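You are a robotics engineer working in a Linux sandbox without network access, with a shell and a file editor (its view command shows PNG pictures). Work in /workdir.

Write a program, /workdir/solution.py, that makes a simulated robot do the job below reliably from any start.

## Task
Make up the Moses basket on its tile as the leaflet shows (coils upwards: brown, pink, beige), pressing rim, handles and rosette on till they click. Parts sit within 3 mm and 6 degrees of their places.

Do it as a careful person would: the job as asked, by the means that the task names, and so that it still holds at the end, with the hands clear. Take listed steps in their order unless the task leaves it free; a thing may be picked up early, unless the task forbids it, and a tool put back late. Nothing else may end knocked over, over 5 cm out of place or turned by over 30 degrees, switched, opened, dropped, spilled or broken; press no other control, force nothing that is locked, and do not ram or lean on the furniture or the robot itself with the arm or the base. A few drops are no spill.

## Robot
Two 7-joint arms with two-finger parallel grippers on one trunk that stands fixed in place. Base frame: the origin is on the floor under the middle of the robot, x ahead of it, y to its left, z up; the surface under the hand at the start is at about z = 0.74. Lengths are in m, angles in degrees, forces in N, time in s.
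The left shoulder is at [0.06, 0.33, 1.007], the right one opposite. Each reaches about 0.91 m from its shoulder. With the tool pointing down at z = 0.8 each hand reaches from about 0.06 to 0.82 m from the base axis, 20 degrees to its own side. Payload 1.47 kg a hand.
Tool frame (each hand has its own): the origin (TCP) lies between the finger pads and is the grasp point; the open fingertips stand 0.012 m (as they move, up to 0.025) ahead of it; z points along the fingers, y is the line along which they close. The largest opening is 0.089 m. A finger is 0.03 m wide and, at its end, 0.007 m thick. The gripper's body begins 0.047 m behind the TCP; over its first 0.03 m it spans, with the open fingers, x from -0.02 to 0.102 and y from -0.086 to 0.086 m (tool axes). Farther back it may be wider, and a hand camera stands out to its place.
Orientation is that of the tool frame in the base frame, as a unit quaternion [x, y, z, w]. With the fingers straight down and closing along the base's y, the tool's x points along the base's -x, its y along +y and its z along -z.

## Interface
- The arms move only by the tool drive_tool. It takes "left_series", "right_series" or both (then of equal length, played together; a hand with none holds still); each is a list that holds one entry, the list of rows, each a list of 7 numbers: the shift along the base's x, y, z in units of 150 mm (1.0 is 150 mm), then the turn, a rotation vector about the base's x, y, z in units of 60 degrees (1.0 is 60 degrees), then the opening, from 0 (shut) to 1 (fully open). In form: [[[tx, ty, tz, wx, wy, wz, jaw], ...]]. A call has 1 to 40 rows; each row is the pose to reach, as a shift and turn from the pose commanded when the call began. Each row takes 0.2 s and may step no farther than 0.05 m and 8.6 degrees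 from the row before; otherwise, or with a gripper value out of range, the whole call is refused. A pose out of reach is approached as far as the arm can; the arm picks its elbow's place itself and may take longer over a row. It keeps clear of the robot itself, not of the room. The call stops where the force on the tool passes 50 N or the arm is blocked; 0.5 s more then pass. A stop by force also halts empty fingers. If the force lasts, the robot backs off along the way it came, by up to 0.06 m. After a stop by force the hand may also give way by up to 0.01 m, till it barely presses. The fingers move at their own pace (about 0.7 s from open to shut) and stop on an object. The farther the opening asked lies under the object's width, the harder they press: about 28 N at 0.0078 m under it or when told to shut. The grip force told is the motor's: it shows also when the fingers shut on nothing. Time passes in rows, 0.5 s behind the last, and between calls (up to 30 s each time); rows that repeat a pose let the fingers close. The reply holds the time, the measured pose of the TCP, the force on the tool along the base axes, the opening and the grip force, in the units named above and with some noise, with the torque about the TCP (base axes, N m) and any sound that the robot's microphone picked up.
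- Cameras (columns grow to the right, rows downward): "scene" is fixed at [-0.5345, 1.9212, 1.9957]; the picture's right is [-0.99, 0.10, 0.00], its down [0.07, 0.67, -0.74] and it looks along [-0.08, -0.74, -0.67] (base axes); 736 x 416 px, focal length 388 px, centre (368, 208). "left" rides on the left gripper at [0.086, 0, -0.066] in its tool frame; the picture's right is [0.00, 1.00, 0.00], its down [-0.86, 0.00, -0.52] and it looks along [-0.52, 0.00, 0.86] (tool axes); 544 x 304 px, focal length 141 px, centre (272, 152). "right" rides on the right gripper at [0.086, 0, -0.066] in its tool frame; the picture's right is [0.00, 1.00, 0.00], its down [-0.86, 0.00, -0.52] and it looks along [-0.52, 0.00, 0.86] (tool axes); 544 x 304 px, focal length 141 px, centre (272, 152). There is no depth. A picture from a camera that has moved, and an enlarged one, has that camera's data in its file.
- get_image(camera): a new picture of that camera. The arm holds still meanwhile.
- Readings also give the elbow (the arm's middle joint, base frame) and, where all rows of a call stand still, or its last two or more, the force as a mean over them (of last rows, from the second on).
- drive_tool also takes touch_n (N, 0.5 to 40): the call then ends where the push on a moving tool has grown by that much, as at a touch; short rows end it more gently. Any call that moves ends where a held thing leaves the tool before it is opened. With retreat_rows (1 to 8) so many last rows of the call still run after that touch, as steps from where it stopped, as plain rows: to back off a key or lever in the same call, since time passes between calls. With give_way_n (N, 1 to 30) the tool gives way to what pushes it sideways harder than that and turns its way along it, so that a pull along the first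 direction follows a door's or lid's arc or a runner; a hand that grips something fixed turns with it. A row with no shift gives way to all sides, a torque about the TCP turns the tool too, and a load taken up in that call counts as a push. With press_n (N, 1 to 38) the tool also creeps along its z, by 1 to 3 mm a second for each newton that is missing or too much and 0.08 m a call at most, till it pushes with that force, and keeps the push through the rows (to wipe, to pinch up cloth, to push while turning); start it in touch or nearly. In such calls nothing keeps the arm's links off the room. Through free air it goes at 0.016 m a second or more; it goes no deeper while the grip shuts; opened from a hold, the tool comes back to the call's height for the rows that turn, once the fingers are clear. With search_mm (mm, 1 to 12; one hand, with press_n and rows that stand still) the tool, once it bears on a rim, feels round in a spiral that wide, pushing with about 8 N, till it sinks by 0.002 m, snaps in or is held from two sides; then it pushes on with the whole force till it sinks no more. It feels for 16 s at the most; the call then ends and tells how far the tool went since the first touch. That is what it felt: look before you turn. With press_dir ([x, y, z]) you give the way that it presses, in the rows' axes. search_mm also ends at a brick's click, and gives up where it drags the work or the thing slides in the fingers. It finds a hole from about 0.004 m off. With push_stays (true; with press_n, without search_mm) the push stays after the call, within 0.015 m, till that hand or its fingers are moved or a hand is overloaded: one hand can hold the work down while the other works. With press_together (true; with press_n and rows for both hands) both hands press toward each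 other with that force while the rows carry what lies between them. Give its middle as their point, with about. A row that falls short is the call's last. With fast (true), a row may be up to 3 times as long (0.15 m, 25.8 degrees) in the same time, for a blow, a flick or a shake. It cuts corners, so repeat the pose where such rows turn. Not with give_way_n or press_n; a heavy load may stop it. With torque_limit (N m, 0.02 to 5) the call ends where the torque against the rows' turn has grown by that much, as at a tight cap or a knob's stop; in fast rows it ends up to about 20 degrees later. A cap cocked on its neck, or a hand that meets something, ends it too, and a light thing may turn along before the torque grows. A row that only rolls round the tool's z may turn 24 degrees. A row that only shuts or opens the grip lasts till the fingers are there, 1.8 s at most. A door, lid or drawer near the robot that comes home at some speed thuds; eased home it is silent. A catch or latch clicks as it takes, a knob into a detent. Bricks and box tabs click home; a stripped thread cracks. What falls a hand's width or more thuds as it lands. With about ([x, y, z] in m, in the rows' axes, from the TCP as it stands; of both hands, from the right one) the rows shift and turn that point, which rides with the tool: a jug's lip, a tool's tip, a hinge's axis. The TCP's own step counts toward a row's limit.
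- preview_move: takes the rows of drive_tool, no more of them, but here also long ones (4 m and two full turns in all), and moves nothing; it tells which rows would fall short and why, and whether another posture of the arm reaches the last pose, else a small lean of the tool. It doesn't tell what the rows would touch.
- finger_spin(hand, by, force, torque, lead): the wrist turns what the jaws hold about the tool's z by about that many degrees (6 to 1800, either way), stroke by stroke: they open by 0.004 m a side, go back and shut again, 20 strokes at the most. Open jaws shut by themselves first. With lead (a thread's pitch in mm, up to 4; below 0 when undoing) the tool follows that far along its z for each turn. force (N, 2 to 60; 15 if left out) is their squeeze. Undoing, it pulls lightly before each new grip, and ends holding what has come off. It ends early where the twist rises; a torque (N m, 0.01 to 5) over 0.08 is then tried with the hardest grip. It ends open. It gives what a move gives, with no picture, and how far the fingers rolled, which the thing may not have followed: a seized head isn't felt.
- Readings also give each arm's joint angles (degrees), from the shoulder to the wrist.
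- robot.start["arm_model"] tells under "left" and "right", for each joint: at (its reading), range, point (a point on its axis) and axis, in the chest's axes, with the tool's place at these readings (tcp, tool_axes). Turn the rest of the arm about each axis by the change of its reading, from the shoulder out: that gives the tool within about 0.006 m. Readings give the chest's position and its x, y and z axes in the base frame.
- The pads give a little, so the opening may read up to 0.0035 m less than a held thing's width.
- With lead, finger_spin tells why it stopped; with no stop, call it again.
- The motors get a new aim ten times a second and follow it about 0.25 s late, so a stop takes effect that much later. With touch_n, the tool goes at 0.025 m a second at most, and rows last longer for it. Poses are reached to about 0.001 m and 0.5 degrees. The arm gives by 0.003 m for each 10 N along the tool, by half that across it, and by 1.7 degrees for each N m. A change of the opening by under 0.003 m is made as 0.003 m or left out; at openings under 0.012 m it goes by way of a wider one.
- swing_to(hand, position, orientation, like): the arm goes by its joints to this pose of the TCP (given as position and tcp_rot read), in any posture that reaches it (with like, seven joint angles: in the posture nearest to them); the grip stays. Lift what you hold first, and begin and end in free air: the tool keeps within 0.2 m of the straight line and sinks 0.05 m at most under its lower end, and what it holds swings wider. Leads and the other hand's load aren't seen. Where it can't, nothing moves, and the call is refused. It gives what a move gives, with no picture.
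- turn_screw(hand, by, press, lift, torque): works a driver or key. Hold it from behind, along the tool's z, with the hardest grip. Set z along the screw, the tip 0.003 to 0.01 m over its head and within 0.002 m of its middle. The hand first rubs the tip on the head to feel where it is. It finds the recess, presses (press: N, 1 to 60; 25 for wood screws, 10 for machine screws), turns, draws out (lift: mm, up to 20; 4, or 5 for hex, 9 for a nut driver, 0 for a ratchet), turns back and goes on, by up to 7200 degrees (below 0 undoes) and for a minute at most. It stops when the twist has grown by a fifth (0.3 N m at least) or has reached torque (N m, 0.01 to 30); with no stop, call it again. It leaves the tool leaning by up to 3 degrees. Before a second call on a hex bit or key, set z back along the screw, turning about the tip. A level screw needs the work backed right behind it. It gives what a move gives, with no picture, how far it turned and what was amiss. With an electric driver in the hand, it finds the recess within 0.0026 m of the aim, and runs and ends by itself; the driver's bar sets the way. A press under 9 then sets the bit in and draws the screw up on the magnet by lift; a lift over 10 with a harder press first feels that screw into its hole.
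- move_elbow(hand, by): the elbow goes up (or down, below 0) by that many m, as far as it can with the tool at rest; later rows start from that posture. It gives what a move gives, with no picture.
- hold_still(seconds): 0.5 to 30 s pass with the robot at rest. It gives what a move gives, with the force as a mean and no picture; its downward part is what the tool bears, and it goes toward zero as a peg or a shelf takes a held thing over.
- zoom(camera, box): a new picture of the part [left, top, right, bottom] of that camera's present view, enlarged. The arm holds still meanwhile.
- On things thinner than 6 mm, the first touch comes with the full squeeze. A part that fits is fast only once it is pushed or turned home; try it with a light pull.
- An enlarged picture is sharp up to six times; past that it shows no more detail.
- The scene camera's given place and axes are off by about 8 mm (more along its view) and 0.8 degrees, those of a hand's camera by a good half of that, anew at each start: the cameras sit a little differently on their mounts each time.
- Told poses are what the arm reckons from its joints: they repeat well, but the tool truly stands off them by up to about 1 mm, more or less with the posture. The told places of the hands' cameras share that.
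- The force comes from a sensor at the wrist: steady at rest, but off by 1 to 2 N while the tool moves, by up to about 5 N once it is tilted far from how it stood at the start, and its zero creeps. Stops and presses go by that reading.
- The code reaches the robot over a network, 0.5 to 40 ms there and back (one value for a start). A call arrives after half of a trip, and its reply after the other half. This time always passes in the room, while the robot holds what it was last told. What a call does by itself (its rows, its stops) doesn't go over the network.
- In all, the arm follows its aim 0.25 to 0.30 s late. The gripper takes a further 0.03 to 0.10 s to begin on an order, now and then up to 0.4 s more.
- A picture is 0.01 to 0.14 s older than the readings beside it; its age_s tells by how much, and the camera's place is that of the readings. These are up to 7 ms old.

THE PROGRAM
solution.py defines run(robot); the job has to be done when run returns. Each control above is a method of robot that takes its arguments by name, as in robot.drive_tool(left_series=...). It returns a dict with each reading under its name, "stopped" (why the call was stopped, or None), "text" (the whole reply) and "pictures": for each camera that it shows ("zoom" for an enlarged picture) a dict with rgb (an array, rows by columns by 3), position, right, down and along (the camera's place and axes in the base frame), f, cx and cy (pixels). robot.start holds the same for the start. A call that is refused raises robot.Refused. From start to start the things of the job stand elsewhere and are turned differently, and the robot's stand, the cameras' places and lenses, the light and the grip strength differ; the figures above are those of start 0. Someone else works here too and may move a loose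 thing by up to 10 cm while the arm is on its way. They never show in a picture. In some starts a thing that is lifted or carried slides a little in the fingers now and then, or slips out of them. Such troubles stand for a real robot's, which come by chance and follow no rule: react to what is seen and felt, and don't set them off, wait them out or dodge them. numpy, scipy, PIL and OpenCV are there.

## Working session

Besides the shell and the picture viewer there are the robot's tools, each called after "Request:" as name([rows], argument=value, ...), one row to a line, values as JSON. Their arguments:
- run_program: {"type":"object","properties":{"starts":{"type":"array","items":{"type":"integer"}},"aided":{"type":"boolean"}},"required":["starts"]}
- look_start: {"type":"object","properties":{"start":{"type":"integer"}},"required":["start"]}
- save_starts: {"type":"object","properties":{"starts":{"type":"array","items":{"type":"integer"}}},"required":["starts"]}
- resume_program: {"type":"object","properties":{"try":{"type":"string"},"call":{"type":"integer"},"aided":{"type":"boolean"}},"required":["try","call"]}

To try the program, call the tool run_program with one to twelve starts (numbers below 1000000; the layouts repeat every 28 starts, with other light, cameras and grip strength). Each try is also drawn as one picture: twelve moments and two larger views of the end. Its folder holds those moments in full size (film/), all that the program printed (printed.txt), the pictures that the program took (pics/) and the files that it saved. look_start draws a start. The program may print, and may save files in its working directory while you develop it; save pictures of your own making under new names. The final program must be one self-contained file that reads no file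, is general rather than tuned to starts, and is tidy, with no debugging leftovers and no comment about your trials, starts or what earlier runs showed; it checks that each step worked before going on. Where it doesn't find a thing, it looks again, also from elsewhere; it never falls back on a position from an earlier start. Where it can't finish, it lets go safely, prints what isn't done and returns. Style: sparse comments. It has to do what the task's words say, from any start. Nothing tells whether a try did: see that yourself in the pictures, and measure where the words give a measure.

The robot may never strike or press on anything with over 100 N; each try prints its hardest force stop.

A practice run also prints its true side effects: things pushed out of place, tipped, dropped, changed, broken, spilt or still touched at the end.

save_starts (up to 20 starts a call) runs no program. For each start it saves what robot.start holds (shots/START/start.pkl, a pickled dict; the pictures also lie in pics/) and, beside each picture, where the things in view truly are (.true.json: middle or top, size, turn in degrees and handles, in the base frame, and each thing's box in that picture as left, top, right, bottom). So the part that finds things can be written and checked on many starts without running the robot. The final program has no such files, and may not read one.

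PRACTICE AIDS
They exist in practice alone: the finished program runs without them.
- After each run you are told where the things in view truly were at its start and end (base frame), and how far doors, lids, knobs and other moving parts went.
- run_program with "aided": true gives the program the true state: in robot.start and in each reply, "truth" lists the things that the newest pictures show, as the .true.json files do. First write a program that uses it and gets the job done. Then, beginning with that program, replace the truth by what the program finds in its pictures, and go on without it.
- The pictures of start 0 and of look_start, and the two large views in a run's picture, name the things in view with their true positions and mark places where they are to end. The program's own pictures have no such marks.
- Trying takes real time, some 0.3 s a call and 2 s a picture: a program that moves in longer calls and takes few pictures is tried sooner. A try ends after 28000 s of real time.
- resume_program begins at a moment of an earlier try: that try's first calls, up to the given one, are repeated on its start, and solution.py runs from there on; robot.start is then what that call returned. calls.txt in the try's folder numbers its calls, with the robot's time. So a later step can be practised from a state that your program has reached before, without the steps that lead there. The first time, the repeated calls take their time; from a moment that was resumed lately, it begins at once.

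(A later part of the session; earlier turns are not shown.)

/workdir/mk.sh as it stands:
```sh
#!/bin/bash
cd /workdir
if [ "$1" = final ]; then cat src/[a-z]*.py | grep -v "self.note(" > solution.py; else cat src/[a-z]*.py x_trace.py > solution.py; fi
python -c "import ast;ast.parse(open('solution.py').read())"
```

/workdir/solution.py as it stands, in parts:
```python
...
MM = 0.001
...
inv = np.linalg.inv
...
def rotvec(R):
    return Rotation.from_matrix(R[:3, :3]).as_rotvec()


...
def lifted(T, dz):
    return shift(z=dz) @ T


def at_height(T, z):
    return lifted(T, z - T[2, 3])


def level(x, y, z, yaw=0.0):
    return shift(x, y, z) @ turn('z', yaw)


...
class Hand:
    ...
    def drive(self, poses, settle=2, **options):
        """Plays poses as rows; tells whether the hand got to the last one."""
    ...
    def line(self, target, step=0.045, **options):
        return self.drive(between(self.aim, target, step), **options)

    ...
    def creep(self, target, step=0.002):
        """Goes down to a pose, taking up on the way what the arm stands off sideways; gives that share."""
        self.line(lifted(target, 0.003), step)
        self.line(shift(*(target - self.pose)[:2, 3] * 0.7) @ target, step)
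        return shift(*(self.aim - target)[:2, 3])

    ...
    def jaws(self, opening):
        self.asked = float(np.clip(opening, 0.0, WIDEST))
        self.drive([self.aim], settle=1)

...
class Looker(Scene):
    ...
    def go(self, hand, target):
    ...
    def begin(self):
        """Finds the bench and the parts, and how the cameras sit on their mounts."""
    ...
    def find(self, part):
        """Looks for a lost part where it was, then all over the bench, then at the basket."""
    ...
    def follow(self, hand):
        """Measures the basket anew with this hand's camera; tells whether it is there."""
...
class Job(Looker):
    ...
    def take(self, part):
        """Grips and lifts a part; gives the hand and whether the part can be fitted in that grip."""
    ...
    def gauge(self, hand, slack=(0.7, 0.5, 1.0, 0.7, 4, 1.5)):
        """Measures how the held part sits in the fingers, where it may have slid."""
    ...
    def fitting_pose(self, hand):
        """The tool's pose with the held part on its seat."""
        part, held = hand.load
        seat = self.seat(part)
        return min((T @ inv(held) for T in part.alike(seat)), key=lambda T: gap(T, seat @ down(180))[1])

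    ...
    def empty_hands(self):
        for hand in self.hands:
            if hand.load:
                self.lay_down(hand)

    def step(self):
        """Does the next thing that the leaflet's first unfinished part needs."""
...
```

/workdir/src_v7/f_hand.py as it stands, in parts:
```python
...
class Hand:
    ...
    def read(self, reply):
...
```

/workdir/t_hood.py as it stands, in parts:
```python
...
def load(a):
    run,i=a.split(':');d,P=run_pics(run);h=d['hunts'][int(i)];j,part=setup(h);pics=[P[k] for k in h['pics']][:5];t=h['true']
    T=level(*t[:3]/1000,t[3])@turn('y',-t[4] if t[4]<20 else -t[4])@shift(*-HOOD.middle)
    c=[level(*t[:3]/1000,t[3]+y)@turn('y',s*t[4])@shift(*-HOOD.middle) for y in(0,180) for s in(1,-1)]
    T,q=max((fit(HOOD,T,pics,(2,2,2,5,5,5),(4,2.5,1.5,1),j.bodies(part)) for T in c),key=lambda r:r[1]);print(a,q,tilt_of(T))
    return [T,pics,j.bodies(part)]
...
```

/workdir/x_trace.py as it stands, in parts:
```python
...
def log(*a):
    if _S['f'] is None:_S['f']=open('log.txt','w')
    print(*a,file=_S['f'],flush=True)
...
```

```bash
cd /workdir && cat src/b2_gripper.py src/g_grips.py; grep -n "def stroke" -A22 src/h_plan.py; grep -n "def fingers_at" -A8 src/*.py
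```

```text
MOUNT = shift(0.0863, 0.0, -0.0661) @ turn('y', -31.15) @ turn('z', 90)
WIDEST = 0.089


def fingertip(opening):
    """How far the fingertips stand ahead of the TCP; the linkage swings them forward as it shuts."""
    return np.sqrt(0.055 ** 2 - (opening / 2 - 0.0089) ** 2) - 0.03004


def gripper_boxes(shut, wide, margin=0.0, camera=False):
    """Boxes in the tool frame that hold the gripper at all openings from shut to wide."""
    tip = max(fingertip(shut), fingertip(wide))
    back = min(fingertip(shut), fingertip(wide))
    boxes = []
    for x, y, z0, z1 in ((0.015, 0.007, back - 0.040, tip), (0.010, 0.0125, back - 0.040, tip - 0.005),
                         (0.016, 0.024, back - 0.058, tip - 0.037)):
        boxes += [((-x, shut / 2, z0), (x, wide / 2 + y, z1)), ((-x, -wide / 2 - y, z0), (x, -shut / 2, z1))]
    span = 0.05 + 0.4 * wide
    boxes += [((-0.016, -span, -0.08), (0.016, span, tip - 0.056))]
    if camera:
        boxes += [((-0.02, -0.055, -0.077), (0.104, 0.055, -0.047)), ((-0.045, -0.055, -0.25), (0.104, 0.055, -0.07))]
    return [(np.array(low) - margin, np.array(high) + margin) for low, high in boxes]


def box_corners(low, high):
    return np.array(np.meshgrid(*zip(low, high))).reshape(3, -1).T


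# ---------------------------------------------------------------- grips

class Grip:
    """The tool's pose in a part's frame, the part's width there and the opening to come in with.

    Built in a frame, in mm: the pads meet at x and their lowest corner is at the height tips.
    """

    def __init__(self, x, tips, width, pitch=0.0, spare=12.0, frame=turn('z', 180)):
        self.width, self.wide, self.pitch = width * MM, min((width + spare) * MM, WIDEST), pitch
        slope, depth = np.tan(np.radians(abs(pitch))) + 1e-9, max(-tips, 3.0)
        ahead = (min(30 / np.hypot(1, slope), (depth - 1.2 * np.hypot(1, slope)) / slope) - depth * slope) / 2
        side = 1 if pitch >= 0 else -1
        self.tool = (frame @ shift((x - side * ahead) * MM, 0, tips * MM) @ down(0, pitch)
                     @ shift(-side * 0.015, 0, -fingertip(self.width)))


def fitting_grips(part):
    """Upright grips, the camera at the foot end, that leave the fingers clear of the basket."""
    shape = part.shape
    width, top = 2 * shape.high[1] / MM, shape.high[2] / MM
    if shape is ROSETTE:
        return [Grip(0, 2.0, 12)]
    if shape is HANDLE:
        return [Grip(0, 10.8, 3.6, spare=10)]
    if shape is HOOD:
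        return [Grip(2, 1.9, width)]
    if shape is LINING:
        return [Grip(0, 18.0, 44, spare=16)]
    if part.bedding:
        return [Grip(0, top - 6.0, width)]
    return [Grip(0, 1.5, width), Grip(0, 3.0, width, spare=7)]


PASSING_GRIP = Grip(-7, -3.0, 28.2, spare=8, frame=turn('y', -90) @ turn('x', 90))
PITCHES = 0, -12, 12, -22, 22, -32, 30, -42, -55


def pinches(part):
    """Where else a part can be pinched, the surest places first: (point, closing direction, width) in mm."""
    shape = part.shape
    length, width, top = 2 * shape.high[0] / MM, 2 * shape.high[1] / MM, shape.high[2] / MM
    along, across = np.eye(3)[:2]
    if shape is HANDLE:
        flat = np.cross(UP, part.pose[2, :3]) + 0.1 * across * (abs(part.pose[2, 2]) > 0.9)
        return [[((0, 0, 4.5), along, 28.2)], [((0, 0, 20), across, 3.6)],
                [((x, 0, 4.5), flat / np.linalg.norm(flat), 8.2) for x in (10, -10)]]
    if shape is ROSETTE:
        ways = [turn('z', yaw)[:3, 0] for yaw in range(0, 180, 10)]
        steepness = [abs(part.pose[2, :3] @ way) for way in ways]
        return [[((0, 0, 5.5), way, 12) for way, steep in zip(ways, steepness) if steep < min(steepness) + 0.1]]
    if shape is HOOD:
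        return [[((0, 0, 4.5), across, width)],
                [((0, -2 * side, 9.5), turn('x', 8 * side)[:3, 1], 51.0) for side in (1, -1)]]
    if part.bedding:
        return [[((0, 0, top / 2), across, width)], [((0, 0, top / 2), along, length)]]
    a, b, z, width = (42.5, 20.5, 33, 44) if shape is LINING else (
        (length / 2 + 44.8) / 2, (width / 2 + 22.8) / 2, 4.0, width)
    wall = []
    for t in np.radians(np.arange(0, 360, 30)):
        c, s = np.cos(t), np.sin(t)
        r = (abs(c) ** 2.4 + abs(s) ** 2.4) ** (-1 / 2.4)
        normal = np.array([np.sign(c) * abs(c) ** 1.4 / a, np.sign(s) * abs(s) ** 1.4 / b, 0])
        wall.append(((a * r * c, b * r * s, z), normal / np.linalg.norm(normal), width / 2 - 19))
    return [[((0, 0, z), across, width)], wall]


def loose_grips(part):
    """Any grip that will do to move a part from where it lies, the simplest first."""
    depths = {LINING: (9.0,), HANDLE: (3.6,), HOOD: (3.4, 2.6), ROSETTE: (4.6, 3.0)}.get(
        part.shape, (5.5, 3.5, 2.0) if part.bedding else (3.0, 1.5))
    for group, aside in itertools.product(pinches(part), (0, 7, -7, 3, -3, 11, -11)):
        for pitch in PITCHES[:1 if group[0][2] in (8.2, 28.2) else 3 if aside else None]:
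            for (point, closing, width), flip in itertools.product(group, (1, -1)):
                y = flip * part.pose[:3, :3] @ closing
                if abs(y[2]) < 0.55:
                    x = np.cross(y, UP) / np.linalg.norm(y[:2])
                    frame = shift(*apply(part.pose, np.array(point) * MM))
                    frame[:3, :3] = np.c_[x, y, np.cross(x, y)]
                    for depth, spare in itertools.product(depths, (4.0,) if width == 8.2 else (12.0, 6.0)):
                        yield Grip(aside, -depth, width, pitch, spare, inv(part.pose) @ frame)


def righting(part, held, width):
    """How badly a held part would tip and fall if set down at the tool's best pitch, and that pitch."""
    lying = apply(held, part.shape.points)

    def fault(pitch):
        tool = down(0, pitch)
        fall = (lying @ tool[2, :3]).min() + 0.015 * abs(tool[2, 0]) - fingertip(width) * tool[2, 2]
        return part.askew(tool @ held) + 8 * max(fall / MM - 1, 0)

    return min((fault(pitch), pitch) for pitch in range(-65, 31, 5))


def fingers_at(point, yaw, pitch=0.0):
    """Tool pose with the shut fingertips at a point: their middle, or if they lean their lower edge."""
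    return shift(*point) @ down(yaw, pitch) @ shift(-0.015 * np.sign(pitch), 0, -fingertip(0))


149:    def stroke(self, starts, motion, things, room=MM):
150-        """A hand and the first of some poses from which its shut fingers can make a motion."""
151-        for tool, hand in itertools.product(starts, self.hands):
152-            path = [tool] + between(tool, motion @ tool, 0.005)
153-            if (all(self.fits(T, 0, 0, things, room) for T in path)
154-                    and hand.reaches(tool, path[-1], lifted(tool, 0.06))):
155-                return hand, tool
156-        return None
157-
158-    def room_round(self, points, things):
159-        """How far some points are, seen from above, from things and from edges that rise above their ground."""
160-        edges = self.bench.edges(0)
161-        walls = np.vstack([things, edges[edges[:, 2] > self.bench.height(points, -3 * MM).min() + MM]])
162-        return cKDTree(points[:, :2]).query(walls[:, :2])[0].min()
163-
164-    def plan_push(self, part):
165-        """How to push a part that cannot be gripped to where it has more room: hand, tool pose and motion."""
166-        things, points, middle = self.things(part), apply(part.pose, part.shape.cloud[::5]), part.middle()
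167-        near, ways = cKDTree(things), []
168-        least = min(near.query(points)[0].min(), 3 * MM) - MM
169-        for yaw, length in itertools.product(range(0, 360, 15), (0.045, 0.03, 0.015)):
170-            frame = level(*middle[:2], 0, yaw)
171-            way, local = length * frame[:3, 0], apply(inv(frame), points)
src/g_grips.py:96:def fingers_at(point, yaw, pitch=0.0):
src/g_grips.py-97-    """Tool pose with the shut fingertips at a point: their middle, or if they lean their lower edge."""
src/g_grips.py-98-    return shift(*point) @ down(yaw, pitch) @ shift(-0.015 * np.sign(pitch), 0, -fingertip(0))
src/g_grips.py-99-
src/g_grips.py-100-
```

```bash
cd /workdir && for f in $(grep -l "tamp " runs/0[234]*/log.txt); do echo "## $f"; grep -v "fit[0-9]" $f | grep -v "^     #\|survey" | grep -B7 -A2 "^  tamp " | grep "tamp\|HUNT\|short\|DROP\|seated\|take " | cut -c1-135; done | head -120
```

```text
## runs/029_start4/log.txt
  NOTE short 16.3 of 25.6 off [-0.1  -0.28] | true [ 1.   0.  16.1] y1 t9
  NOTE seated pink coil [-2.91  2.08  0.  ] [-0.   -0.   -4.67] 0.5260416666666666 0.967032967032967 | true [ 0.  -1.  14.1] y0 t9
  HUNT pink coil (601.2 -31.2 786.6 y-89.9 t10.0) [600.95 -31.87 790.57] true [600. -31. 791.  90.   9.]
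  tamp pink coil #166
  NOTE seated pink coil [ 0.31 -0.17  0.  ] [ 0.   -0.    1.28] 0.18627450980392157 0.4046511627906977 | true [ 0.   0.  13.1] y0 t8
  HUNT pink coil (601.3 -31.1 785.5 y-90.0 t9.0) [601.26 -31.7  789.46] true [601. -31. 790.  90.   8.]
  tamp pink coil #185
  NOTE seated pink coil [ 0.39  0.27 -0.  ] [0.   0.   0.16] 0.21052631578947367 0.22459893048128343 | true [ 1.   0.  13.1] y0 t8
  HUNT pink coil (601.3 -31.0 785.2 y-90.2 t9.1) [601.3  -31.68 789.17] true [601. -31. 790.  90.   8.]
  tamp pink coil #204
  NOTE seated pink coil [ 0.38  0.04 -0.  ] [ 0.   -0.   -0.42] 0.25806451612903225 0.36318407960199006 | true [ 1.   0.  13.1] y0 t8
  HUNT pink coil (601.3 -30.9 785.5 y-90.4 t9.1) [601.25 -31.49 789.52] true [601. -31. 790.  90.   8.]
  tamp pink coil #223
  NOTE seated pink coil [ 0.55  0.06 -0.  ] [-0.   -0.   -0.12] 0.18888888888888888 0.2660098522167488 | true [ 1.   0.  13.1] y0 t8
## runs/031_start0/log.txt
  NOTE short 12.4 of 16.6 off [-0.07  0.17] | true [-2.  -0.1 12.1] y0 t6
  NOTE seated beige coil [-1.87 -1.85 -0.  ] [-0.   -0.    3.71] 0.3784860557768924 0.48788927335640137 | true [-1.  -0.1 12.1] y0 t6
  HUNT beige coil (551.9 -130.6 794.5 y-92.6 t6.5) [ 551.97 -130.12  798.51] true [ 551. -131.  798.   87.    6.]
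  tamp beige coil #255
## runs/031_start17/log.txt
  NOTE short 22.9 of 25.6 off [-0.36  0.31] | true [-1.   1.  22.1] y0 t4
  NOTE seated pink coil [-1.95 -1.51  0.  ] [0.  0.  1.7] 0.43564356435643564 0.9490196078431372 | true [ 0.   0.  11.1] y0 t7
  HUNT pink coil (550.5 -28.9 782.6 y-89.6 t6.9) [550.64 -28.42 786.66] true [550. -29. 788. -89.   7.]
  tamp pink coil #186
  NOTE seated pink coil [-0.59 -0.28  0.  ] [0.   0.   2.58] 0.285 0.46124031007751937 | true [ 0.   0.  10.1] y0 t6
  HUNT pink coil (550.9 -28.9 781.5 y-89.0 t6.7) [550.76 -28.44 785.52] true [550. -29. 787. -89.   6.]
  tamp pink coil #205
  NOTE seated pink coil [0.86 0.42 0.  ] [-0.   -0.    1.27] 0.9247787610619469 0.9295154185022027 | true [ 1.  -0.   0.1] y0 t0
## runs/031_start4/log.txt
  NOTE short 21.3 of 25.6 off [ 0.09 -0.2 ] | true [ 1.   0.  20.1] y0 t3
  NOTE seated pink coil [-1.78 -1.63  0.  ] [ 0.  -0.   2.4] 0.44221105527638194 0.9272030651340997 | true [ 1.   0.  11.1] y0 t7
  HUNT pink coil (601.4 -30.7 783.5 y-90.6 t7.4) [601.32 -31.18 787.55] true [601. -31. 788.  90.   7.]
  tamp pink coil #169
## runs/033_start1/log.txt
  NOTE short 30.2 of 34.6 off [-0.22  0.4 ] | true [ 1.   0.  30.1] y0 t2
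  NOTE seated brown coil [-0.86 -2.17  0.  ] [ 0.   -0.    5.22] 0.5773809523809523 0.6513157894736842 | true [ 0.   0.  19.1] y0 t6
  HUNT brown coil (598.8 -130.9 781.5 y-91.0 t8.2) [ 598.75 -131.44  785.48] true [ 600. -131.  787.  -91.    6.]
  tamp brown coil #136
  NOTE seated brown coil [-0.64  0.35 -0.  ] [-0.   -0.   -0.49] 0.583732057416268 0.856353591160221 | true [0.  0.  0.1] y0 t0
  NOTE short 20.9 of 25.6 off [-0.24  0.73] | true [ 1.   0.  21.1] y0 t3
  NOTE seated pink coil [-2.26 -1.91  0.  ] [ 0.   -0.    3.19] 0.48756218905472637 0.9923371647509579 | true [ 0.   0.  13.1] y0 t8
  HUNT pink coil (599.3 -130.8 785.4 y-91.0 t8.6) [ 599.18 -131.39  789.36] true [ 600. -131.  790.   89.    8.]
  tamp pink coil #215
  NOTE seated pink coil [0.86 1.58 0.  ] [ 0.   -0.    3.93] 0.29015544041450775 0.9913793103448276 | true [ 0.   0.  12.1] y0 t7
  HUNT pink coil (599.3 -129.3 784.4 y-91.8 t7.8) [ 599.31 -129.81  788.43] true [ 600. -129.  789.   88.    7.]
  tamp pink coil #234
## runs/033_start19/log.txt
  NOTE short 24.3 of 25.6 off [-0.24  0.52] | true [-1.   0.  24.1] y0 t1
  NOTE seated pink coil [-1.69 -1.37  0.  ] [0.   0.   2.54] 0.41262135922330095 0.9652173913043478 | true [ 0.   0.  12.1] y0 t7
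  HUNT pink coil (549.2 -129.4 784.6 y-89.7 t8.0) [ 549.02 -128.84  788.65] true [ 549. -129.  789.   90.    7.]
  tamp pink coil #165
  NOTE seated pink coil [-0.18 -1.08 -0.  ] [0.   0.   4.37] 0.41148325358851673 0.37373737373737376 | true [ 0.   0.  11.1] y0 t7
  HUNT pink coil (549.6 -129.5 784.3 y-89.9 t7.1) [ 549.58 -129.03  788.3 ] true [ 550. -129.  788.   90.    7.]
  tamp pink coil #184
  NOTE seated pink coil [ 0.68  0.73 -0.  ] [-0.   -0.01  0.54] 0.9434782608695652 0.9515418502202643 | true [ 1.  -1.   0.1] y0 t0
## runs/033_start22/log.txt
  take mattress #312
  HUNT mattress (550.3 -28.4 781.4 y-87.1 t9.9) [551.73 -27.72 790.58] true [551. -29. 787.  90.  44.]
  tamp mattress #324
  NOTE seated mattress [ 0.02 -1.6   0.  ] [ 0.   -0.   -0.77] 0.3076923076923077 0.23655913978494625 | true [ 0.   0.  13.7] y0 t40
  HUNT mattress (550.7 -27.6 781.3 y-87.6 t9.9) [552.12 -26.89 790.44] true [551. -29. 787.  90.  40.]
  tamp mattress #346
  NOTE seated mattress [ 0.26 -0.95  0.  ] [ 0.   -0.   -2.53] 0.2727272727272727 0.5144508670520231 | true [ 0.   0.  12.7] y0 t33
  HUNT mattress (548.9 -25.0 777.5 y-89.5 t17.3) [550.73 -27.08 786.39] true [551. -29. 786.  90.  33.]
  tamp mattress #368
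## runs/034_start30/log.txt
  NOTE short 31.0 of 34.6 off [-0.7  -0.13] | true [ 1.   0.  31.1] y0 t1
  NOTE seated brown coil [-0.41  2.25  0.  ] [-0.    0.   -5.45] 0.5966850828729282 0.5909090909090909 | true [ 0.   0.  19.1] y1 t7
  HUNT brown coil (551.1 -180.5 782.2 y-89.3 t7.8) [ 551.53 -180.92  786.22] true [ 551. -180.  787.  -89.    7.]
  tamp brown coil #152
  NOTE seated brown coil [-0.65 -0.81 -0.  ] [-0.   -0.    0.36] 0.7014925373134329 0.9361702127659575 | true [-1.   0.   0.1] y1 t0
## runs/034_start35/log.txt
  NOTE short 25.1 of 25.6 off [0.51 0.18] | true [ 1.  -1.  24.1] y0 t2
  NOTE seated pink coil [-1.35  0.32  0.  ] [-0.   -0.    0.52] 0.14150943396226415 0.9504950495049505 | true [ 1.  -1.  18.1] y2 t14
  HUNT pink coil (547.5 18.7 791.0 y-88.5 t14.4) [546.65  18.23 794.91] true [547.  19. 795.  92.  14.]
  tamp pink coil #224
  NOTE seated pink coil [ 0.53  0.62 -0.  ] [-0.  -0.   0.6] 0.32113821138211385 0.32142857142857145 | true [ 1.  -0.  13.1] y0 t10
  HUNT pink coil (547.7 19.0 785.6 y-89.2 t9.1) [548.12  18.51 789.62] true [549.  19. 790.  91.  10.]
  tamp pink coil #246
## runs/034_start37/log.txt
  NOTE short 11.0 of 16.6 off [-0.26 -0.06] | true [-2.   0.  11.1] y0 t7
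  NOTE seated beige coil [-0.64 -0.93  0.  ] [-0.    0.    1.13] 0.32575757575757575 0.9158576051779935 | true [-1.  -1.   8.1] y1 t10
  HUNT beige coil (548.8 -128.0 790.2 y-89.0 t9.9) [ 548.63 -127.29  794.15] true [ 549. -128.  794.  -89.   10.]
  tamp beige coil #237
  NOTE seated beige coil [-0.14 -0.72  0.  ] [-0.    0.01  1.21] 0.9029535864978903 0.9282868525896414 | true [1.  0.  0.1] y1 t0
## runs/034_start52/log.txt
  NOTE short 23.7 of 25.6 off [-0.3  -0.14] | true [-2.   0.  24.1] y0 t1
  NOTE seated pink coil [-1.92 -1.99  0.  ] [0.   0.   2.72] 0.32407407407407407 0.9719298245614035 | true [-1.   0.  13.1] y-1 t9
  HUNT pink coil (550.6 -128.7 786.4 y-89.6 t8.8) [ 550.8  -128.15  790.36] true [ 551. -129.  790.   90.    9.]
  tamp pink coil #235
  NOTE seated pink coil [-0.08 -0.37 -0.  ] [-0.    0.    0.84] 0.2717948717948718 0.36619718309859156 | true [ 0.   0.  13.1] y0 t8
  HUNT pink coil (550.5 -129.1 786.2 y-88.9 t8.1) [ 550.47 -128.54  790.2 ] true [ 550. -130.  790.   91.    8.]
  tamp pink coil #254
  NOTE seated pink coil [ 0.97 -0.02 -0.  ] [-0.   -0.    0.79] 0.9435483870967742 0.9423868312757202 | true [0.  1.  0.1] y-1 t0
## runs/040_start61/log.txt
  NOTE short 29.9 of 34.5 off [-0.4  -0.04]
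  NOTE seated mattress [ 1.   -0.13  0.  ] [ 0.    0.   -0.13] 0.547945205479452 0.9903536977491961
  HUNT mattress (599.7 -84.5 775.0 y-90.1 t16.6) [599.62 -81.88 783.89] true None
  tamp mattress #343
  NOTE seated mattress [ 1.68  0.   -0.  ] [ 0.   -0.   -0.18] 0.958139534883721 0.9393939393939394
## runs/040_start63/log.txt
  NOTE short 29.6 of 34.6 off [-0.42 -0.2 ]
  NOTE seated brown coil [-0.27  1.1  -0.  ] [ 0.    0.   -2.23] 0.40437158469945356 0.581151832460733
  HUNT brown coil (549.1 21.7 786.4 y-89.9 t8.6) [549.19  22.3  790.36] true None
  tamp brown coil #177
  NOTE seated brown coil [ 0.88  1.35 -0.  ] [ 0.    0.   -0.31] 0.32682926829268294 0.7527472527472527
  HUNT brown coil (549.6 21.7 784.8 y-89.8 t8.9) [549.72  22.34 788.76] true None
  tamp brown coil #199
  NOTE seated brown coil [ 0.28  0.08 -0.  ] [-0.    0.   -0.12] 0.23148148148148148 0.7263157894736842
  HUNT brown coil (549.9 21.6 784.8 y-89.4 t8.2) [549.96  22.17 788.76] true None
  tamp brown coil #221
  NOTE seated brown coil [ 0.28 -1.3  -0.  ] [-0.    0.    2.31] 0.35096153846153844 0.64
  HUNT brown coil (549.6 21.8 784.6 y-88.4 t8.0) [549.67  22.38 788.59] true None
  tamp brown coil #243
  NOTE seated brown coil [ 0.24 -1.11 -0.  ] [-0.    0.    1.39] 0.34673366834170855 0.6179775280898876
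## runs/040_start64/log.txt
  NOTE short 25.0 of 25.6 off [-0.89  0.49]
  NOTE seated pink coil [-1.04  0.16 -0.  ] [-0.   -0.    0.56] 0.1291866028708134 0.9936102236421726
  HUNT pink coil (602.1 -178.5 791.8 y-88.9 t14.1) [ 602.96 -178.    795.77] true None
```

```bash
cd /workdir && for f in $(grep -l "tamp .* coil" runs/0[34]*/log.txt); do echo "## $f"; grep -v "fit[0-9]" $f | grep -A7 "^  tamp .* coil" | grep "touch_n" | cut -c1-125; done; echo; python - <<'E'
import glob,re
rows=[]
for f in sorted(glob.glob('/workdir/runs/0[34]*/log.txt')):
    L=open(f).read().split('\n');part=None
    for i,l in enumerate(L):
        if l.startswith('== step'):part=l[8:].rsplit(' ',1)[0]
        if 'NOTE short' in l and part.endswith('coil'):
            s=float(l.split()[2]);e=float(l.split()[4])
            held=[x for x in L[max(0,i-60):i] if 'held off' in x]
            nxt=next((x for x in L[i:i+40] if 'NOTE seated' in x or 'TROUBLE' in x),'')
            bad=any('not on its seat' in x for x in L[i:i+16])
            st=[x for x in L[i-8:i] if 'touch_n' in x]
            rows.append((f.split('/')[-2],part,s,e,bad,['STOP' in x for x in st]))
import collections
c=collections.Counter((('top' if r[2]>r[3]-7 else 'mid' if r[2]>2 else 'down'),tuple(r[5]),r[4]) for r in rows)
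for k,v in sorted(c.items()):print(k,v)
E
```

```text
## runs/031_start0/log.txt
## runs/031_start17/log.txt
     #190 325.9s drive r 25 {'touch_n': 12.0} [551.  -88.7 821.1] F [-0.5  0.   0.7] op 0.0/21.6 STOP stopped in row 14 (righ
     #209 368.5s drive r 23 {'touch_n': 18.0} [551.2 -88.7 820.6] F [-0.6 -0.1  0.9] op 0.0/22.2 STOP stopped in row 17 (righ
## runs/031_start4/log.txt
## runs/033_start1/log.txt
     #141 255.3s drive r 34 {'touch_n': 12.0} [599.2 -71.2 796.4] F [0.3 0.8 0.5] op 0.0/23.1  
     #220 403.8s drive r 29 {'touch_n': 12.0} [601.8 -69.1 824.8] F [0.2 0.3 1.1] op 0.0/22.7 STOP stopped in row 18 (right h
## runs/033_start19/log.txt
     #169 291.1s drive r 27 {'touch_n': 12.0} [ 550.3 -189.   822.8] F [-0.5 -0.3 -0.9] op 0.0/22.1 STOP stopped in row 16 (r
     #188 333.2s drive r 26 {'touch_n': 18.0} [ 550.1 -189.1  821. ] F [-0.4 -0.2 -0.5] op 0.0/20.6 STOP stopped in row 19 (r
## runs/034_start30/log.txt
     #157 297.4s drive r 32 {'touch_n': 12.0} [ 551.9 -121.3  796.8] F [-0.8  0.1  1.5] op 0.0/22.2  
## runs/034_start35/log.txt
     #230 430.2s drive r 33 {'touch_n': 12.0} [587.6  20.3 816.4] F [-0.1  0.7  1.1] op 0.0/22.9 STOP stopped in row 31 (righ
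## runs/034_start37/log.txt
     #241 421.8s drive r 26 {'touch_n': 12.0} [ 549.4 -189.3  814.2] F [0.  0.2 0. ] op 0.0/21.9  
## runs/034_start52/log.txt
     #239 438.1s drive r 29 {'touch_n': 12.0} [ 551.8 -188.7  825.2] F [-0.6 -0.4 -0.1] op 0.0/22.7 STOP stopped in row 15 (r
     #258 481.4s drive r 29 {'touch_n': 18.0} [ 551.1 -188.2  821.5] F [-0.4  0.  -0.3] op 0.0/22.5 STOP stopped in row 19 (r
## runs/040_start63/log.txt
     #183 333.9s drive r 39 {'touch_n': 12.0} [550.7 -37.1 825.7] F [-0.5  0.1  0.7] op 0.0/21.8 STOP stopped in row 14 (righ
     #205 386.9s drive r 38 {'touch_n': 18.0} [550.7 -38.  825.7] F [-0.5  0.   0.5] op 0.0/21.9 STOP stopped in row 17 (righ
     #227 440.6s drive r 37 {'touch_n': 24.0} [550.7 -37.7 825.2] F [-0.2  0.2  1.2] op 0.0/22.1 STOP stopped in row 19 (righ
     #249 494.8s drive r 37 {'touch_n': 30.0} [552.  -37.6 824.4] F [-0.2  0.3  0.6] op 0.0/22.0 STOP stopped in row 23 (righ
## runs/040_start64/log.txt
     #191 349.6s drive r 34 {'touch_n': 12.0} [ 563.8 -178.4  806.1] F [-0.3 -0.4  0.3] op 0.0/22.3  

('down', (False, False), False) 9
('down', (False, False), True) 1
('down', (False, True), False) 18
('mid', (False, True), False) 24
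('top', (False,), False) 7
('top', (False,), True) 1
('top', (False, True), False) 9
('top', (True,), False) 81
('top', (True,), True) 11
```

```bash
cd /workdir && cat mkr.py && cat > x_coil.py <<'E'

def _probe(j,hand,part,x,y,yaw,tag):
    over=part.entry+0.007
    hand.line(lifted(j.fitting_pose(hand),over),0.005)
    j.gauge(hand);j.follow(hand)
    seat=j.seat(part);target=seat@level(x*MM,y*MM,0,yaw)@inv(seat)@j.fitting_pose(hand)
    start=lifted(target,part.entry+0.001);c=hand.creep(start);hand.drive([hand.aim],settle=3)
    R=seat[:3,:3].T;tq=lambda:np.array(hand.reply[hand.side+'_ft_torque'])
    F0,T0=hand.force,tq();h0=hand.load[1]
    log('PROBE',tag,x,y,yaw,'op %.1f/%.1f'%(hand.opening*1000,hand.squeeze))
    for k in range(1,10):
        hand.line(c@lifted(start,-1.5*MM*k),MM,settle=4)
        o=(inv(seat)@hand.pose@hand.load[1])[:3,3]*1000
        log('  P d%.1f'%(1.5*k-1),'at',(o-(0,0,part.entry*1000)).round(1),'F',(R@(hand.force-F0)).round(1),'T',(1000*R@(tq()-T0)).round(0))
        if (hand.force-F0)[2]>3.5:break
    j.gauge(hand,(0.5,0.5,2,0.7,4,1.5));D=inv(hand.pose@h0)@hand.pose@hand.load[1]
    log('  P moved in hand',(D[:3,3]*1000).round(1),np.degrees(rotvec(D)).round(1))
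    hand.line(lifted(hand.aim,0.004),0.002,settle=0)
    hand.line(at_height(hand.aim,start[2,3]+0.006),0.003)
def _run(robot):
    j=Job(robot);j.begin()
    while not j.parts[0].placed:
        try:j.step()
        except Trouble as t:log('TROUBLE',t)
    part=j.parts[1]
    for _ in range(4):
        try:
            if part.lost:j.find(part)
            hand,ready=j.take(part)
            if ready:break
            j.empty_hands()
        except Trouble as t:log('TROUBLE',t)
    j.go(hand,lifted(j.fitting_pose(hand),part.entry+0.014))
    for o in((0,0,0),(0,1.2,0),(0,-1.2,0),(1.2,0,0),(-1.2,0,0)):_probe(j,hand,part,*o,'light')
    hand.jaws(hand.asked-0.005)
    for o in((0,0,0),(0,1.2,0),(0,-1.2,0),(1.2,0,0),(-1.2,0,0),(0,0,2.5),(2,0,0),(-2,0,0)):_probe(j,hand,part,*o,'firm')
E
./mk.sh && cat x_coil.py >> solution.py
```

```text
"""python mkr.py TRY CALL [number of parts] [experiment file]: solution.py that resumes from a checkpoint"""
import sys,glob,pickle,base64,os
os.system('./mk.sh')
d=pickle.load(open(glob.glob('runs/'+(sys.argv[1].replace('_','_start') if '_' in sys.argv[1] else sys.argv[1]+'*')+'/dbg.pkl')[0],'rb'));c=int(sys.argv[2])
with open('solution.py','a') as f:
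    f.write('\nRESUME=(%d,%r,%d)\n'%(c,base64.b64encode(d['checks'][c]),int(sys.argv[3]) if len(sys.argv)>3 else 99))
    if len(sys.argv)>4:f.write(open(sys.argv[4]).read())
```

Request:
run_program(starts=[55,56,57,64], aided=true)

```text
start 55: the program ran to its end; ended at 454 s after 310 calls; force stops 0; side effects: moses coil brown is still touched; picture: runs/041_start55/film.png
truly, at the start (base frame, m): hessian lining middle [0.484, 0.117, 0.768], turned -35.0 degrees; brown twine coil middle [0.361, -0.314, 0.744], turned -109.0 degrees; pink twine coil middle [0.636, 0.121, 0.753], turned 105.0 degrees; beige twine coil middle [0.659, -0.19, 0.753], turned 153.0 degrees; oval mattress middle [0.719, 0.092, 0.758], turned 97.0 degrees; tiny pillow middle [0.58, 0.228, 0.754], turned 112.0 degrees; gingham quilt middle [0.758, -0.086, 0.753], turned 130.0 degrees; gingham hood middle [0.63, -0.291, 0.765], turned -131.0 degrees; pinned rim middle [0.67, -0.03, 0.756], turned -90.0 degrees; twine handle middle [0.412, 0.216, 0.743], turned 145.0 degrees; twine handle middle [0.335, -0.122, 0.743], turned 11.0 degrees; small marble tile middle [0.55, -0.03, 0.756], turned -90.0 degrees; green project board middle [0.635, -0.03, 0.747], turned -90.0 degrees
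truly, at the end (base frame, m): hessian lining middle [0.549, -0.029, 0.798], turned 83.0 degrees; brown twine coil middle [0.549, -0.027, 0.81], turned 83.0 degrees; pink twine coil middle [0.636, 0.121, 0.753], turned 105.0 degrees; beige twine coil middle [0.659, -0.19, 0.753], turned 153.0 degrees; oval mattress middle [0.719, 0.092, 0.758], turned 97.0 degrees; gingham quilt middle [0.758, -0.086, 0.753], turned 130.0 degrees; gingham hood middle [0.631, -0.291, 0.765], turned -131.0 degrees; pinned rim middle [0.67, -0.03, 0.756], turned -90.0 degrees; twine handle middle [0.412, 0.216, 0.743], turned 145.0 degrees; twine handle middle [0.335, -0.122, 0.743], turned 11.0 degrees; small marble tile middle [0.55, -0.03, 0.756], turned -90.0 degrees; green project board middle [0.635, -0.03, 0.747], turned -90.0 degrees; moses leaflet middle [0.914, -0.015, 0.873], turned -91.0 degrees

start 56: the program ran to its end; ended at 493 s after 326 calls; force stops 0; side effects: moses coil brown is still touched; picture: runs/041_start56/film.png
truly, at the start (base frame, m): hessian lining middle [0.446, 0.109, 0.765], turned -47.0 degrees; brown twine coil middle [0.484, -0.508, 0.75], turned 140.0 degrees; pink twine coil middle [0.614, 0.074, 0.753], turned 75.0 degrees; beige twine coil middle [0.62, -0.305, 0.753], turned -90.0 degrees; oval mattress middle [0.73, 0.018, 0.758], turned 96.0 degrees; tiny pillow middle [0.63, 0.17, 0.754], turned -70.0 degrees; gingham quilt middle [0.715, -0.332, 0.753], turned 136.0 degrees; gingham hood middle [0.633, -0.507, 0.765], turned 90.0 degrees; pinned rim middle [0.689, -0.08, 0.756], turned -179.0 degrees; twine handle middle [0.404, -0.081, 0.743], turned -174.0 degrees; twine handle middle [0.533,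 -0.283, 0.752], turned 96.0 degrees; small marble tile middle [0.55, -0.13, 0.756], turned -90.0 degrees; green project board middle [0.635, -0.13, 0.747], turned -90.0 degrees
truly, at the end (base frame, m): hessian lining middle [0.548, -0.128, 0.798], turned 94.0 degrees; brown twine coil middle [0.548, -0.127, 0.81], turned 94.0 degrees; pink twine coil middle [0.614, 0.074, 0.753], turned 75.0 degrees; beige twine coil middle [0.62, -0.305, 0.753], turned -90.0 degrees; oval mattress middle [0.73, 0.018, 0.758], turned 96.0 degrees; tiny pillow middle [0.63, 0.17, 0.754], turned -70.0 degrees; gingham quilt middle [0.715, -0.332, 0.753], turned 136.0 degrees; gingham hood middle [0.633, -0.507, 0.765], turned 90.0 degrees; pinned rim middle [0.689, -0.08, 0.756], turned -179.0 degrees; twine handle middle [0.404, -0.081, 0.743], turned -174.0 degrees; twine handle middle [0.533, -0.283, 0.752], turned 96.0 degrees; small marble tile middle [0.55, -0.13, 0.756], turned -90.0 degrees; green project board middle [0.635, -0.13, 0.747], turned -90.0 degrees; moses leaflet middle [0.907, -0.147, 0.873], turned -89.0 degrees

start 57: the program ran to its end; ended at 508 s after 332 calls; force stops 0; side effects: moses coil brown is still touched; picture: runs/041_start57/film.png
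truly, at the start (base frame, m): hessian lining middle [0.574, 0.068, 0.768], turned 14.0 degrees; brown twine coil middle [0.42, -0.262, 0.744], turned 97.0 degrees; pink twine coil middle [0.675, 0.045, 0.753], turned -90.0 degrees; beige twine coil middle [0.67, -0.305, 0.753], turned -90.0 degrees; oval mattress middle [0.794, 0.093, 0.758], turned 127.0 degrees; tiny pillow middle [0.63, 0.159, 0.754], turned 149.0 degrees; gingham quilt middle [0.8, -0.159, 0.753], turned 61.0 degrees; gingham hood middle [0.731, -0.374, 0.765], turned -15.0 degrees; pinned rim middle [0.739, -0.077, 0.756], turned -164.0 degrees; twine handle middle [0.596, 0.013, 0.752], turned -173.0 degrees; twine handle middle [0.56, -0.385, 0.752], turned -147.0 degrees; small marble tile middle [0.6, -0.13, 0.756], turned -90.0 degrees; green project board middle [0.685, -0.13, 0.747], turned -90.0 degrees
truly, at the end (base frame, m): hessian lining middle [0.6, -0.128, 0.795], turned -92.0 degrees; brown twine coil middle [0.6, -0.128, 0.809], turned -91.0 degrees; pink twine coil middle [0.675, 0.045, 0.753], turned -90.0 degrees; beige twine coil middle [0.67, -0.305, 0.753], turned -90.0 degrees; oval mattress middle [0.794, 0.093, 0.758], turned 127.0 degrees; tiny pillow middle [0.63, 0.159, 0.754], turned 149.0 degrees; gingham quilt middle [0.8, -0.159, 0.753], turned 61.0 degrees; gingham hood middle [0.731, -0.374, 0.765], turned -15.0 degrees; pinned rim middle [0.739, -0.077, 0.756], turned -164.0 degrees; twine handle middle [0.596, 0.013, 0.752], turned -173.0 degrees; twine handle middle [0.56, -0.385, 0.752], turned -147.0 degrees; small marble tile middle [0.6, -0.13, 0.756], turned -90.0 degrees; green project board middle [0.685, -0.13, 0.747], turned -90.0 degrees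; moses leaflet middle [0.964, -0.118, 0.873], turned -91.0 degrees

start 64: the program ran to its end; ended at 502 s after 329 calls; force stops 0; side effects: moses coil brown is still touched; picture: runs/041_start64/film.png
truly, at the start (base frame, m): hessian lining middle [0.593, 0.168, 0.768], turned -7.0 degrees; brown twine coil middle [0.496, -0.392, 0.75], turned 134.0 degrees; pink twine coil middle [0.675, -0.005, 0.753], turned -90.0 degrees; beige twine coil middle [0.67, -0.355, 0.753], turned -90.0 degrees; oval mattress middle [0.81, -0.016, 0.758], turned -84.0 degrees; tiny pillow middle [0.691, 0.068, 0.754], turned 105.0 degrees; gingham quilt middle [0.743, -0.129, 0.753], turned 103.0 degrees; gingham hood middle [0.798, -0.412, 0.765], turned -85.0 degrees; pinned rim middle [0.779, -0.252, 0.756], turned -138.0 degrees; twine handle middle [0.395, 0.005, 0.743], turned 132.0 degrees; twine handle middle [0.454, -0.125, 0.743], turned 7.0 degrees; small marble tile middle [0.6, -0.18, 0.756], turned -90.0 degrees; green project board middle [0.685, -0.18, 0.747], turned -90.0 degrees
truly, at the end (base frame, m): hessian lining middle [0.603, -0.179, 0.797], turned 90.0 degrees; brown twine coil middle [0.603, -0.18, 0.81], turned -91.0 degrees; pink twine coil middle [0.675, -0.005, 0.753], turned -90.0 degrees; beige twine coil middle [0.67, -0.355, 0.753], turned -90.0 degrees; oval mattress middle [0.81, -0.016, 0.758], turned -84.0 degrees; tiny pillow middle [0.691, 0.068, 0.754], turned 105.0 degrees; gingham quilt middle [0.743, -0.129, 0.753], turned 103.0 degrees; gingham hood middle [0.798, -0.412, 0.765], turned -85.0 degrees; pinned rim middle [0.779, -0.252, 0.756], turned -138.0 degrees; twine handle middle [0.395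, 0.005, 0.743], turned 132.0 degrees; twine handle middle [0.454, -0.125, 0.743], turned 7.0 degrees; ribbon rosette middle [0.683, 0.112, 0.755], turned 147.0 degrees; small marble tile middle [0.601, -0.18, 0.756], turned -90.0 degrees; green project board middle [0.685, -0.18, 0.747], turned -90.0 degrees; moses leaflet middle [0.961, -0.136, 0.873], turned -91.0 degrees
```

```bash
cd /workdir; grep "^PROBE\|^  P " runs/041_start55/log.txt | cut -c1-120 | head -90
```

```text
PROBE light 0 0 0 op 53.7/7.7
  P d0.5 at [ 1.1  0.2 -0.4] F [-0.2 -0.1  0.3] T [ 10. -20.   0.]
  P d2.0 at [ 0.6  0.5 -2. ] F [-0.6  0.1  0.7] T [-9. 50. -0.]
  P d3.5 at [ 0.5  0.4 -2.8] F [-1.2  0.   0.8] T [ 50.   9. -20.]
  P d5.0 at [ 0.3  0.4 -4.2] F [-0.3  0.2  1.6] T [ 40.  19. -10.]
  P d6.5 at [ 0.3  0.4 -5.7] F [ 0.1 -0.1  2. ] T [ 90.  19. -10.]
  P d8.0 at [ 0.1  0.5 -7.4] F [0.1 0.1 1.7] T [31. 40. -0.]
  P d9.5 at [ 0.1  0.5 -9.4] F [-0.3 -0.2  1.7] T [60.  9. -0.]
  P d11.0 at [  0.    0.4 -11. ] F [-0.2 -0.2  1.8] T [51. 39. 10.]
  P d12.5 at [  0.3   0.3 -13.2] F [-0.7  0.1  0.1] T [ 20. -30.   0.]
  P moved in hand [-1.   0.  -0.3] [ 0.2 10.2 -0.2]
PROBE light 0 1.2 0 op 53.7/7.5
  P d0.5 at [ 0.1  1.5 -0.3] F [ 0.2  0.2 -0.1] T [-30.  30. -20.]
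  P d2.0 at [-0.   1.5 -2. ] F [ 0.2  0.4 -0. ] T [-70.  19. -30.]
  P d3.5 at [-0.1  1.1 -3.1] F [ 0.2  0.  -0.1] T [-20.  40. -10.]
  P d5.0 at [-0.   1.5 -4.8] F [-0.   0.4 -0. ] T [-60.   9. -30.]
  P d6.5 at [-0.1  1.7 -6.9] F [-0.3  0.5  0.2] T [-60.   9. -20.]
  P d8.0 at [-0.5  1.1 -8.7] F [ 0.1  0.2 -0.2] T [-40.  20. -10.]
  P d9.5 at [-0.4  1.2 -9.4] F [-0.   0.4 -0. ] T [-80.   9. -20.]
  P d11.0 at [ -0.3   1.3 -10.6] F [ 0.3  0.2 -0.1] T [-40.  40. -10.]
  P d12.5 at [ -0.4   1.4 -12.6] F [ 0.2  0.2 -0.1] T [-40.  30. -20.]
  P moved in hand [-0.2  0.  -0.3] [ 0.   0.6 -0. ]
PROBE light 0 -1.2 0 op 53.7/8.1
  P d0.5 at [ 0.5 -1.1 -0.7] F [-0.   0.3  0.3] T [-40.  -0.   0.]
  P d2.0 at [ 0.4 -1.  -1.8] F [-0.1  0.2  0.1] T [-20. -10.   0.]
  P d3.5 at [ 0.5 -1.1 -3.4] F [-0.2  0.5  0.5] T [-20.  40.  -0.]
  P d5.0 at [ 0.5 -0.8 -5.7] F [ 0.1  0.3 -0. ] T [-10.  10.  -0.]
  P d6.5 at [ 0.5 -0.8 -6.7] F [ 0.1  0.4 -0. ] T [-30.  10.   0.]
  P d8.0 at [ 0.6 -0.9 -7.7] F [ 0.1 -0.1  0.1] T [30. 10. 10.]
  P d9.5 at [ 0.3 -1.2 -9.7] F [0.1 0.7 0.4] T [-10.  -0.  10.]
  P d11.0 at [  0.   -1.2 -10.7] F [-0.   0.4 -0. ] T [-20.  10.   0.]
  P d12.5 at [  0.1  -1.2 -12.7] F [ 0.3  0.  -0. ] T [10. 40. -0.]
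  P moved in hand [-0.2  0.   0. ] [-0.   0.6 -0.1]
PROBE light 1.2 0 0 op 53.7/8.0
  P d0.5 at [ 1.8  0.8 -1. ] F [-0.1 -0.2  0.3] T [-20. -10.  10.]
  P d2.0 at [ 2.   0.6 -2. ] F [ 0.3 -0.4  0.5] T [-10.  50.  20.]
  P d3.5 at [ 1.9  0.6 -3.7] F [-0.2 -0.1  0.5] T [-20. -10.   0.]
  P d5.0 at [ 2.1  0.4 -4.5] F [-0.1 -0.1  0.8] T [10. 10. -0.]
  P d6.5 at [ 1.5  0.6 -6.3] F [-0.4 -0.1  0.4] T [30. 10. -0.]
  P d8.0 at [ 1.5  0.8 -7. ] F [-0.2 -0.1  1.7] T [10. 20. 10.]
  P d9.5 at [ 1.2  0.8 -8.4] F [-0.2 -0.2  2.1] T [ 0. 30. -0.]
  P d11.0 at [  1.5   0.5 -10.2] F [-2.5  0.1  1.4] T [-10.  80.  10.]
  P d12.5 at [  1.3   0.4 -12. ] F [-1.3  0.1  1.4] T [10. 70. 20.]
  P moved in hand [-0.7  0.1 -3.2] [-0.1  3.4 -0.5]
PROBE light -1.2 0 0 op 53.7/7.4
  P d0.5 at [-1.2 -0.1 -0.9] F [-0.1  0.1  0.1] T [-10. -10.   0.]
  P d2.0 at [-0.9 -0.1 -2.3] F [-0.4 -0.2  0.2] T [ 20. -30.  20.]
  P d3.5 at [-1.1 -0.  -3.3] F [-0.1 -0.1  0.1] T [10. -0. 10.]
  P d5.0 at [-1.1 -0.  -5.2] F [-0.4 -0.2  0. ] T [ 30. -50.  10.]
  P d6.5 at [-0.8 -0.2 -6. ] F [-0.2 -0.1  0. ] T [ 10. -30.  10.]
  P d8.0 at [-0.9  0.2 -8. ] F [-0.3  0.   0.2] T [ -0. -30.  10.]
  P d9.5 at [-0.9  0.1 -9.2] F [-0.3 -0.3  0. ] T [ 30. -40.  20.]
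  P d11.0 at [ -0.7  -0.1 -11. ] F [-0.3  0.1  0. ] T [-10. -40.   0.]
  P d12.5 at [ -0.9   0.2 -13. ] F [-0.1 -0.1  0.2] T [20. -0. 10.]
  P moved in hand [-0.1 -0.  -0.4] [-0.  -0.1  0. ]
PROBE firm 0 0 0 op 53.7/26.5
  P d0.5 at [ 0.4  0.2 -0.6] F [ 0.2 -0.  -0.2] T [10. -0. 10.]
  P d2.0 at [ 0.4  0.3 -1.7] F [ 0.   0.1 -0. ] T [ 0. 10. -0.]
  P d3.5 at [ 0.1  0.4 -3.3] F [-0.5 -0.1  0. ] T [30. 20. 20.]
  P d5.0 at [-0.4  0.9 -3.6] F [-0.  -1.   3.2] T [10. 50. 60.]
  P d6.5 at [-0.7  0.9 -4. ] F [ 0.4 -0.6  4.4] T [ 10. 100.  40.]
  P moved in hand [-0.1  0.  -0.1] [ 0.  -0.4  0. ]
PROBE firm 0 1.2 0 op 53.7/26.8
  P d0.5 at [-0.2  1.8  0.5] F [-0.5 -0.6  2.1] T [ 46. 112.  30.]
  P d2.0 at [-0.2  1.9  0. ] F [-0.9 -0.6  3.5] T [ -5. 120.  20.]
  P d3.5 at [-0.9  1.5 -1.2] F [-1.4  0.1  4.8] T [ 12. 201.  -0.]
  P moved in hand [-0.   0.  -0.2] [-0.   0.5  0.2]
PROBE firm 0 -1.2 0 op 53.7/26.9
  P d0.5 at [-0.2 -0.9 -0.4] F [ 0.1 -0.1  0. ] T [20.  1. -0.]
  P d2.0 at [-0.3 -0.8 -0.9] F [-0.9  0.1  2.3] T [-13.  49. -10.]
  P d3.5 at [-0.6 -1.2 -1.5] F [-1.3  0.2  3.8] T [ 14.  91. -10.]
  P moved in hand [ 0.  -0.   0.5] [-0.2 -0.5 -0.1]
PROBE firm 1.2 0 0 op 53.7/26.5
  P d0.5 at [ 1.7  0.1 -0.7] F [0.2 0.  0.1] T [-5. 40. -0.]
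  P d2.0 at [ 0.8 -0.3 -1.4] F [-0.4  0.4  2.4] T [-27.  47. -20.]
  P d3.5 at [ 0.8 -0.2 -1.9] F [-1.2  0.3  3.5] T [-26. 118. -20.]
  P d5.0 at [ 0.1  0.1 -2.8] F [-1.3  0.   4.2] T [-15. 180. -10.]
  P moved in hand [ 0.  -0.   0.1] [-0.2  0.2 -0. ]
PROBE firm -1.2 0 0 op 53.7/26.9
  P d0.5 at [-1.8  0.  -0.3] F [ 0.  -0.3 -0.1] T [31. -6. 20.]
  P d2.0 at [-1.5  0.2 -2.2] F [0.1 0.  0.3] T [-13.  18. -10.]
  P d3.5 at [-1.5  0.3 -2.6] F [-1.  -0.   2.6] T [-16. 119. -10.]
  P d5.0 at [-2.   0.5 -3.6] F [-1.3 -0.3  3.7] T [-32. 157.  -0.]
  P moved in hand [ 0.   0.  -0.4] [0.  0.5 0. ]
PROBE firm 0 0 2.5 op 53.7/26.2
  P d0.5 at [-0.3  0.2 -1.2] F [0.4 0.3 0.1] T [-39.  55. -20.]
  P d2.0 at [-0.3  0.  -2.2] F [0.2 0.2 0.1] T [-34.  25. -10.]
  P d3.5 at [-0.7  0.1 -2.8] F [-0.4  0.1  1.4] T [ -9.  59. -10.]
  P d5.0 at [-0.7  0.6 -3.6] F [-1.   0.1  3. ] T [-61. 132. -20.]
  P d6.5 at [-0.7  1.  -4. ] F [-0.6  0.   4.8] T [-62. 142. -10.]
```

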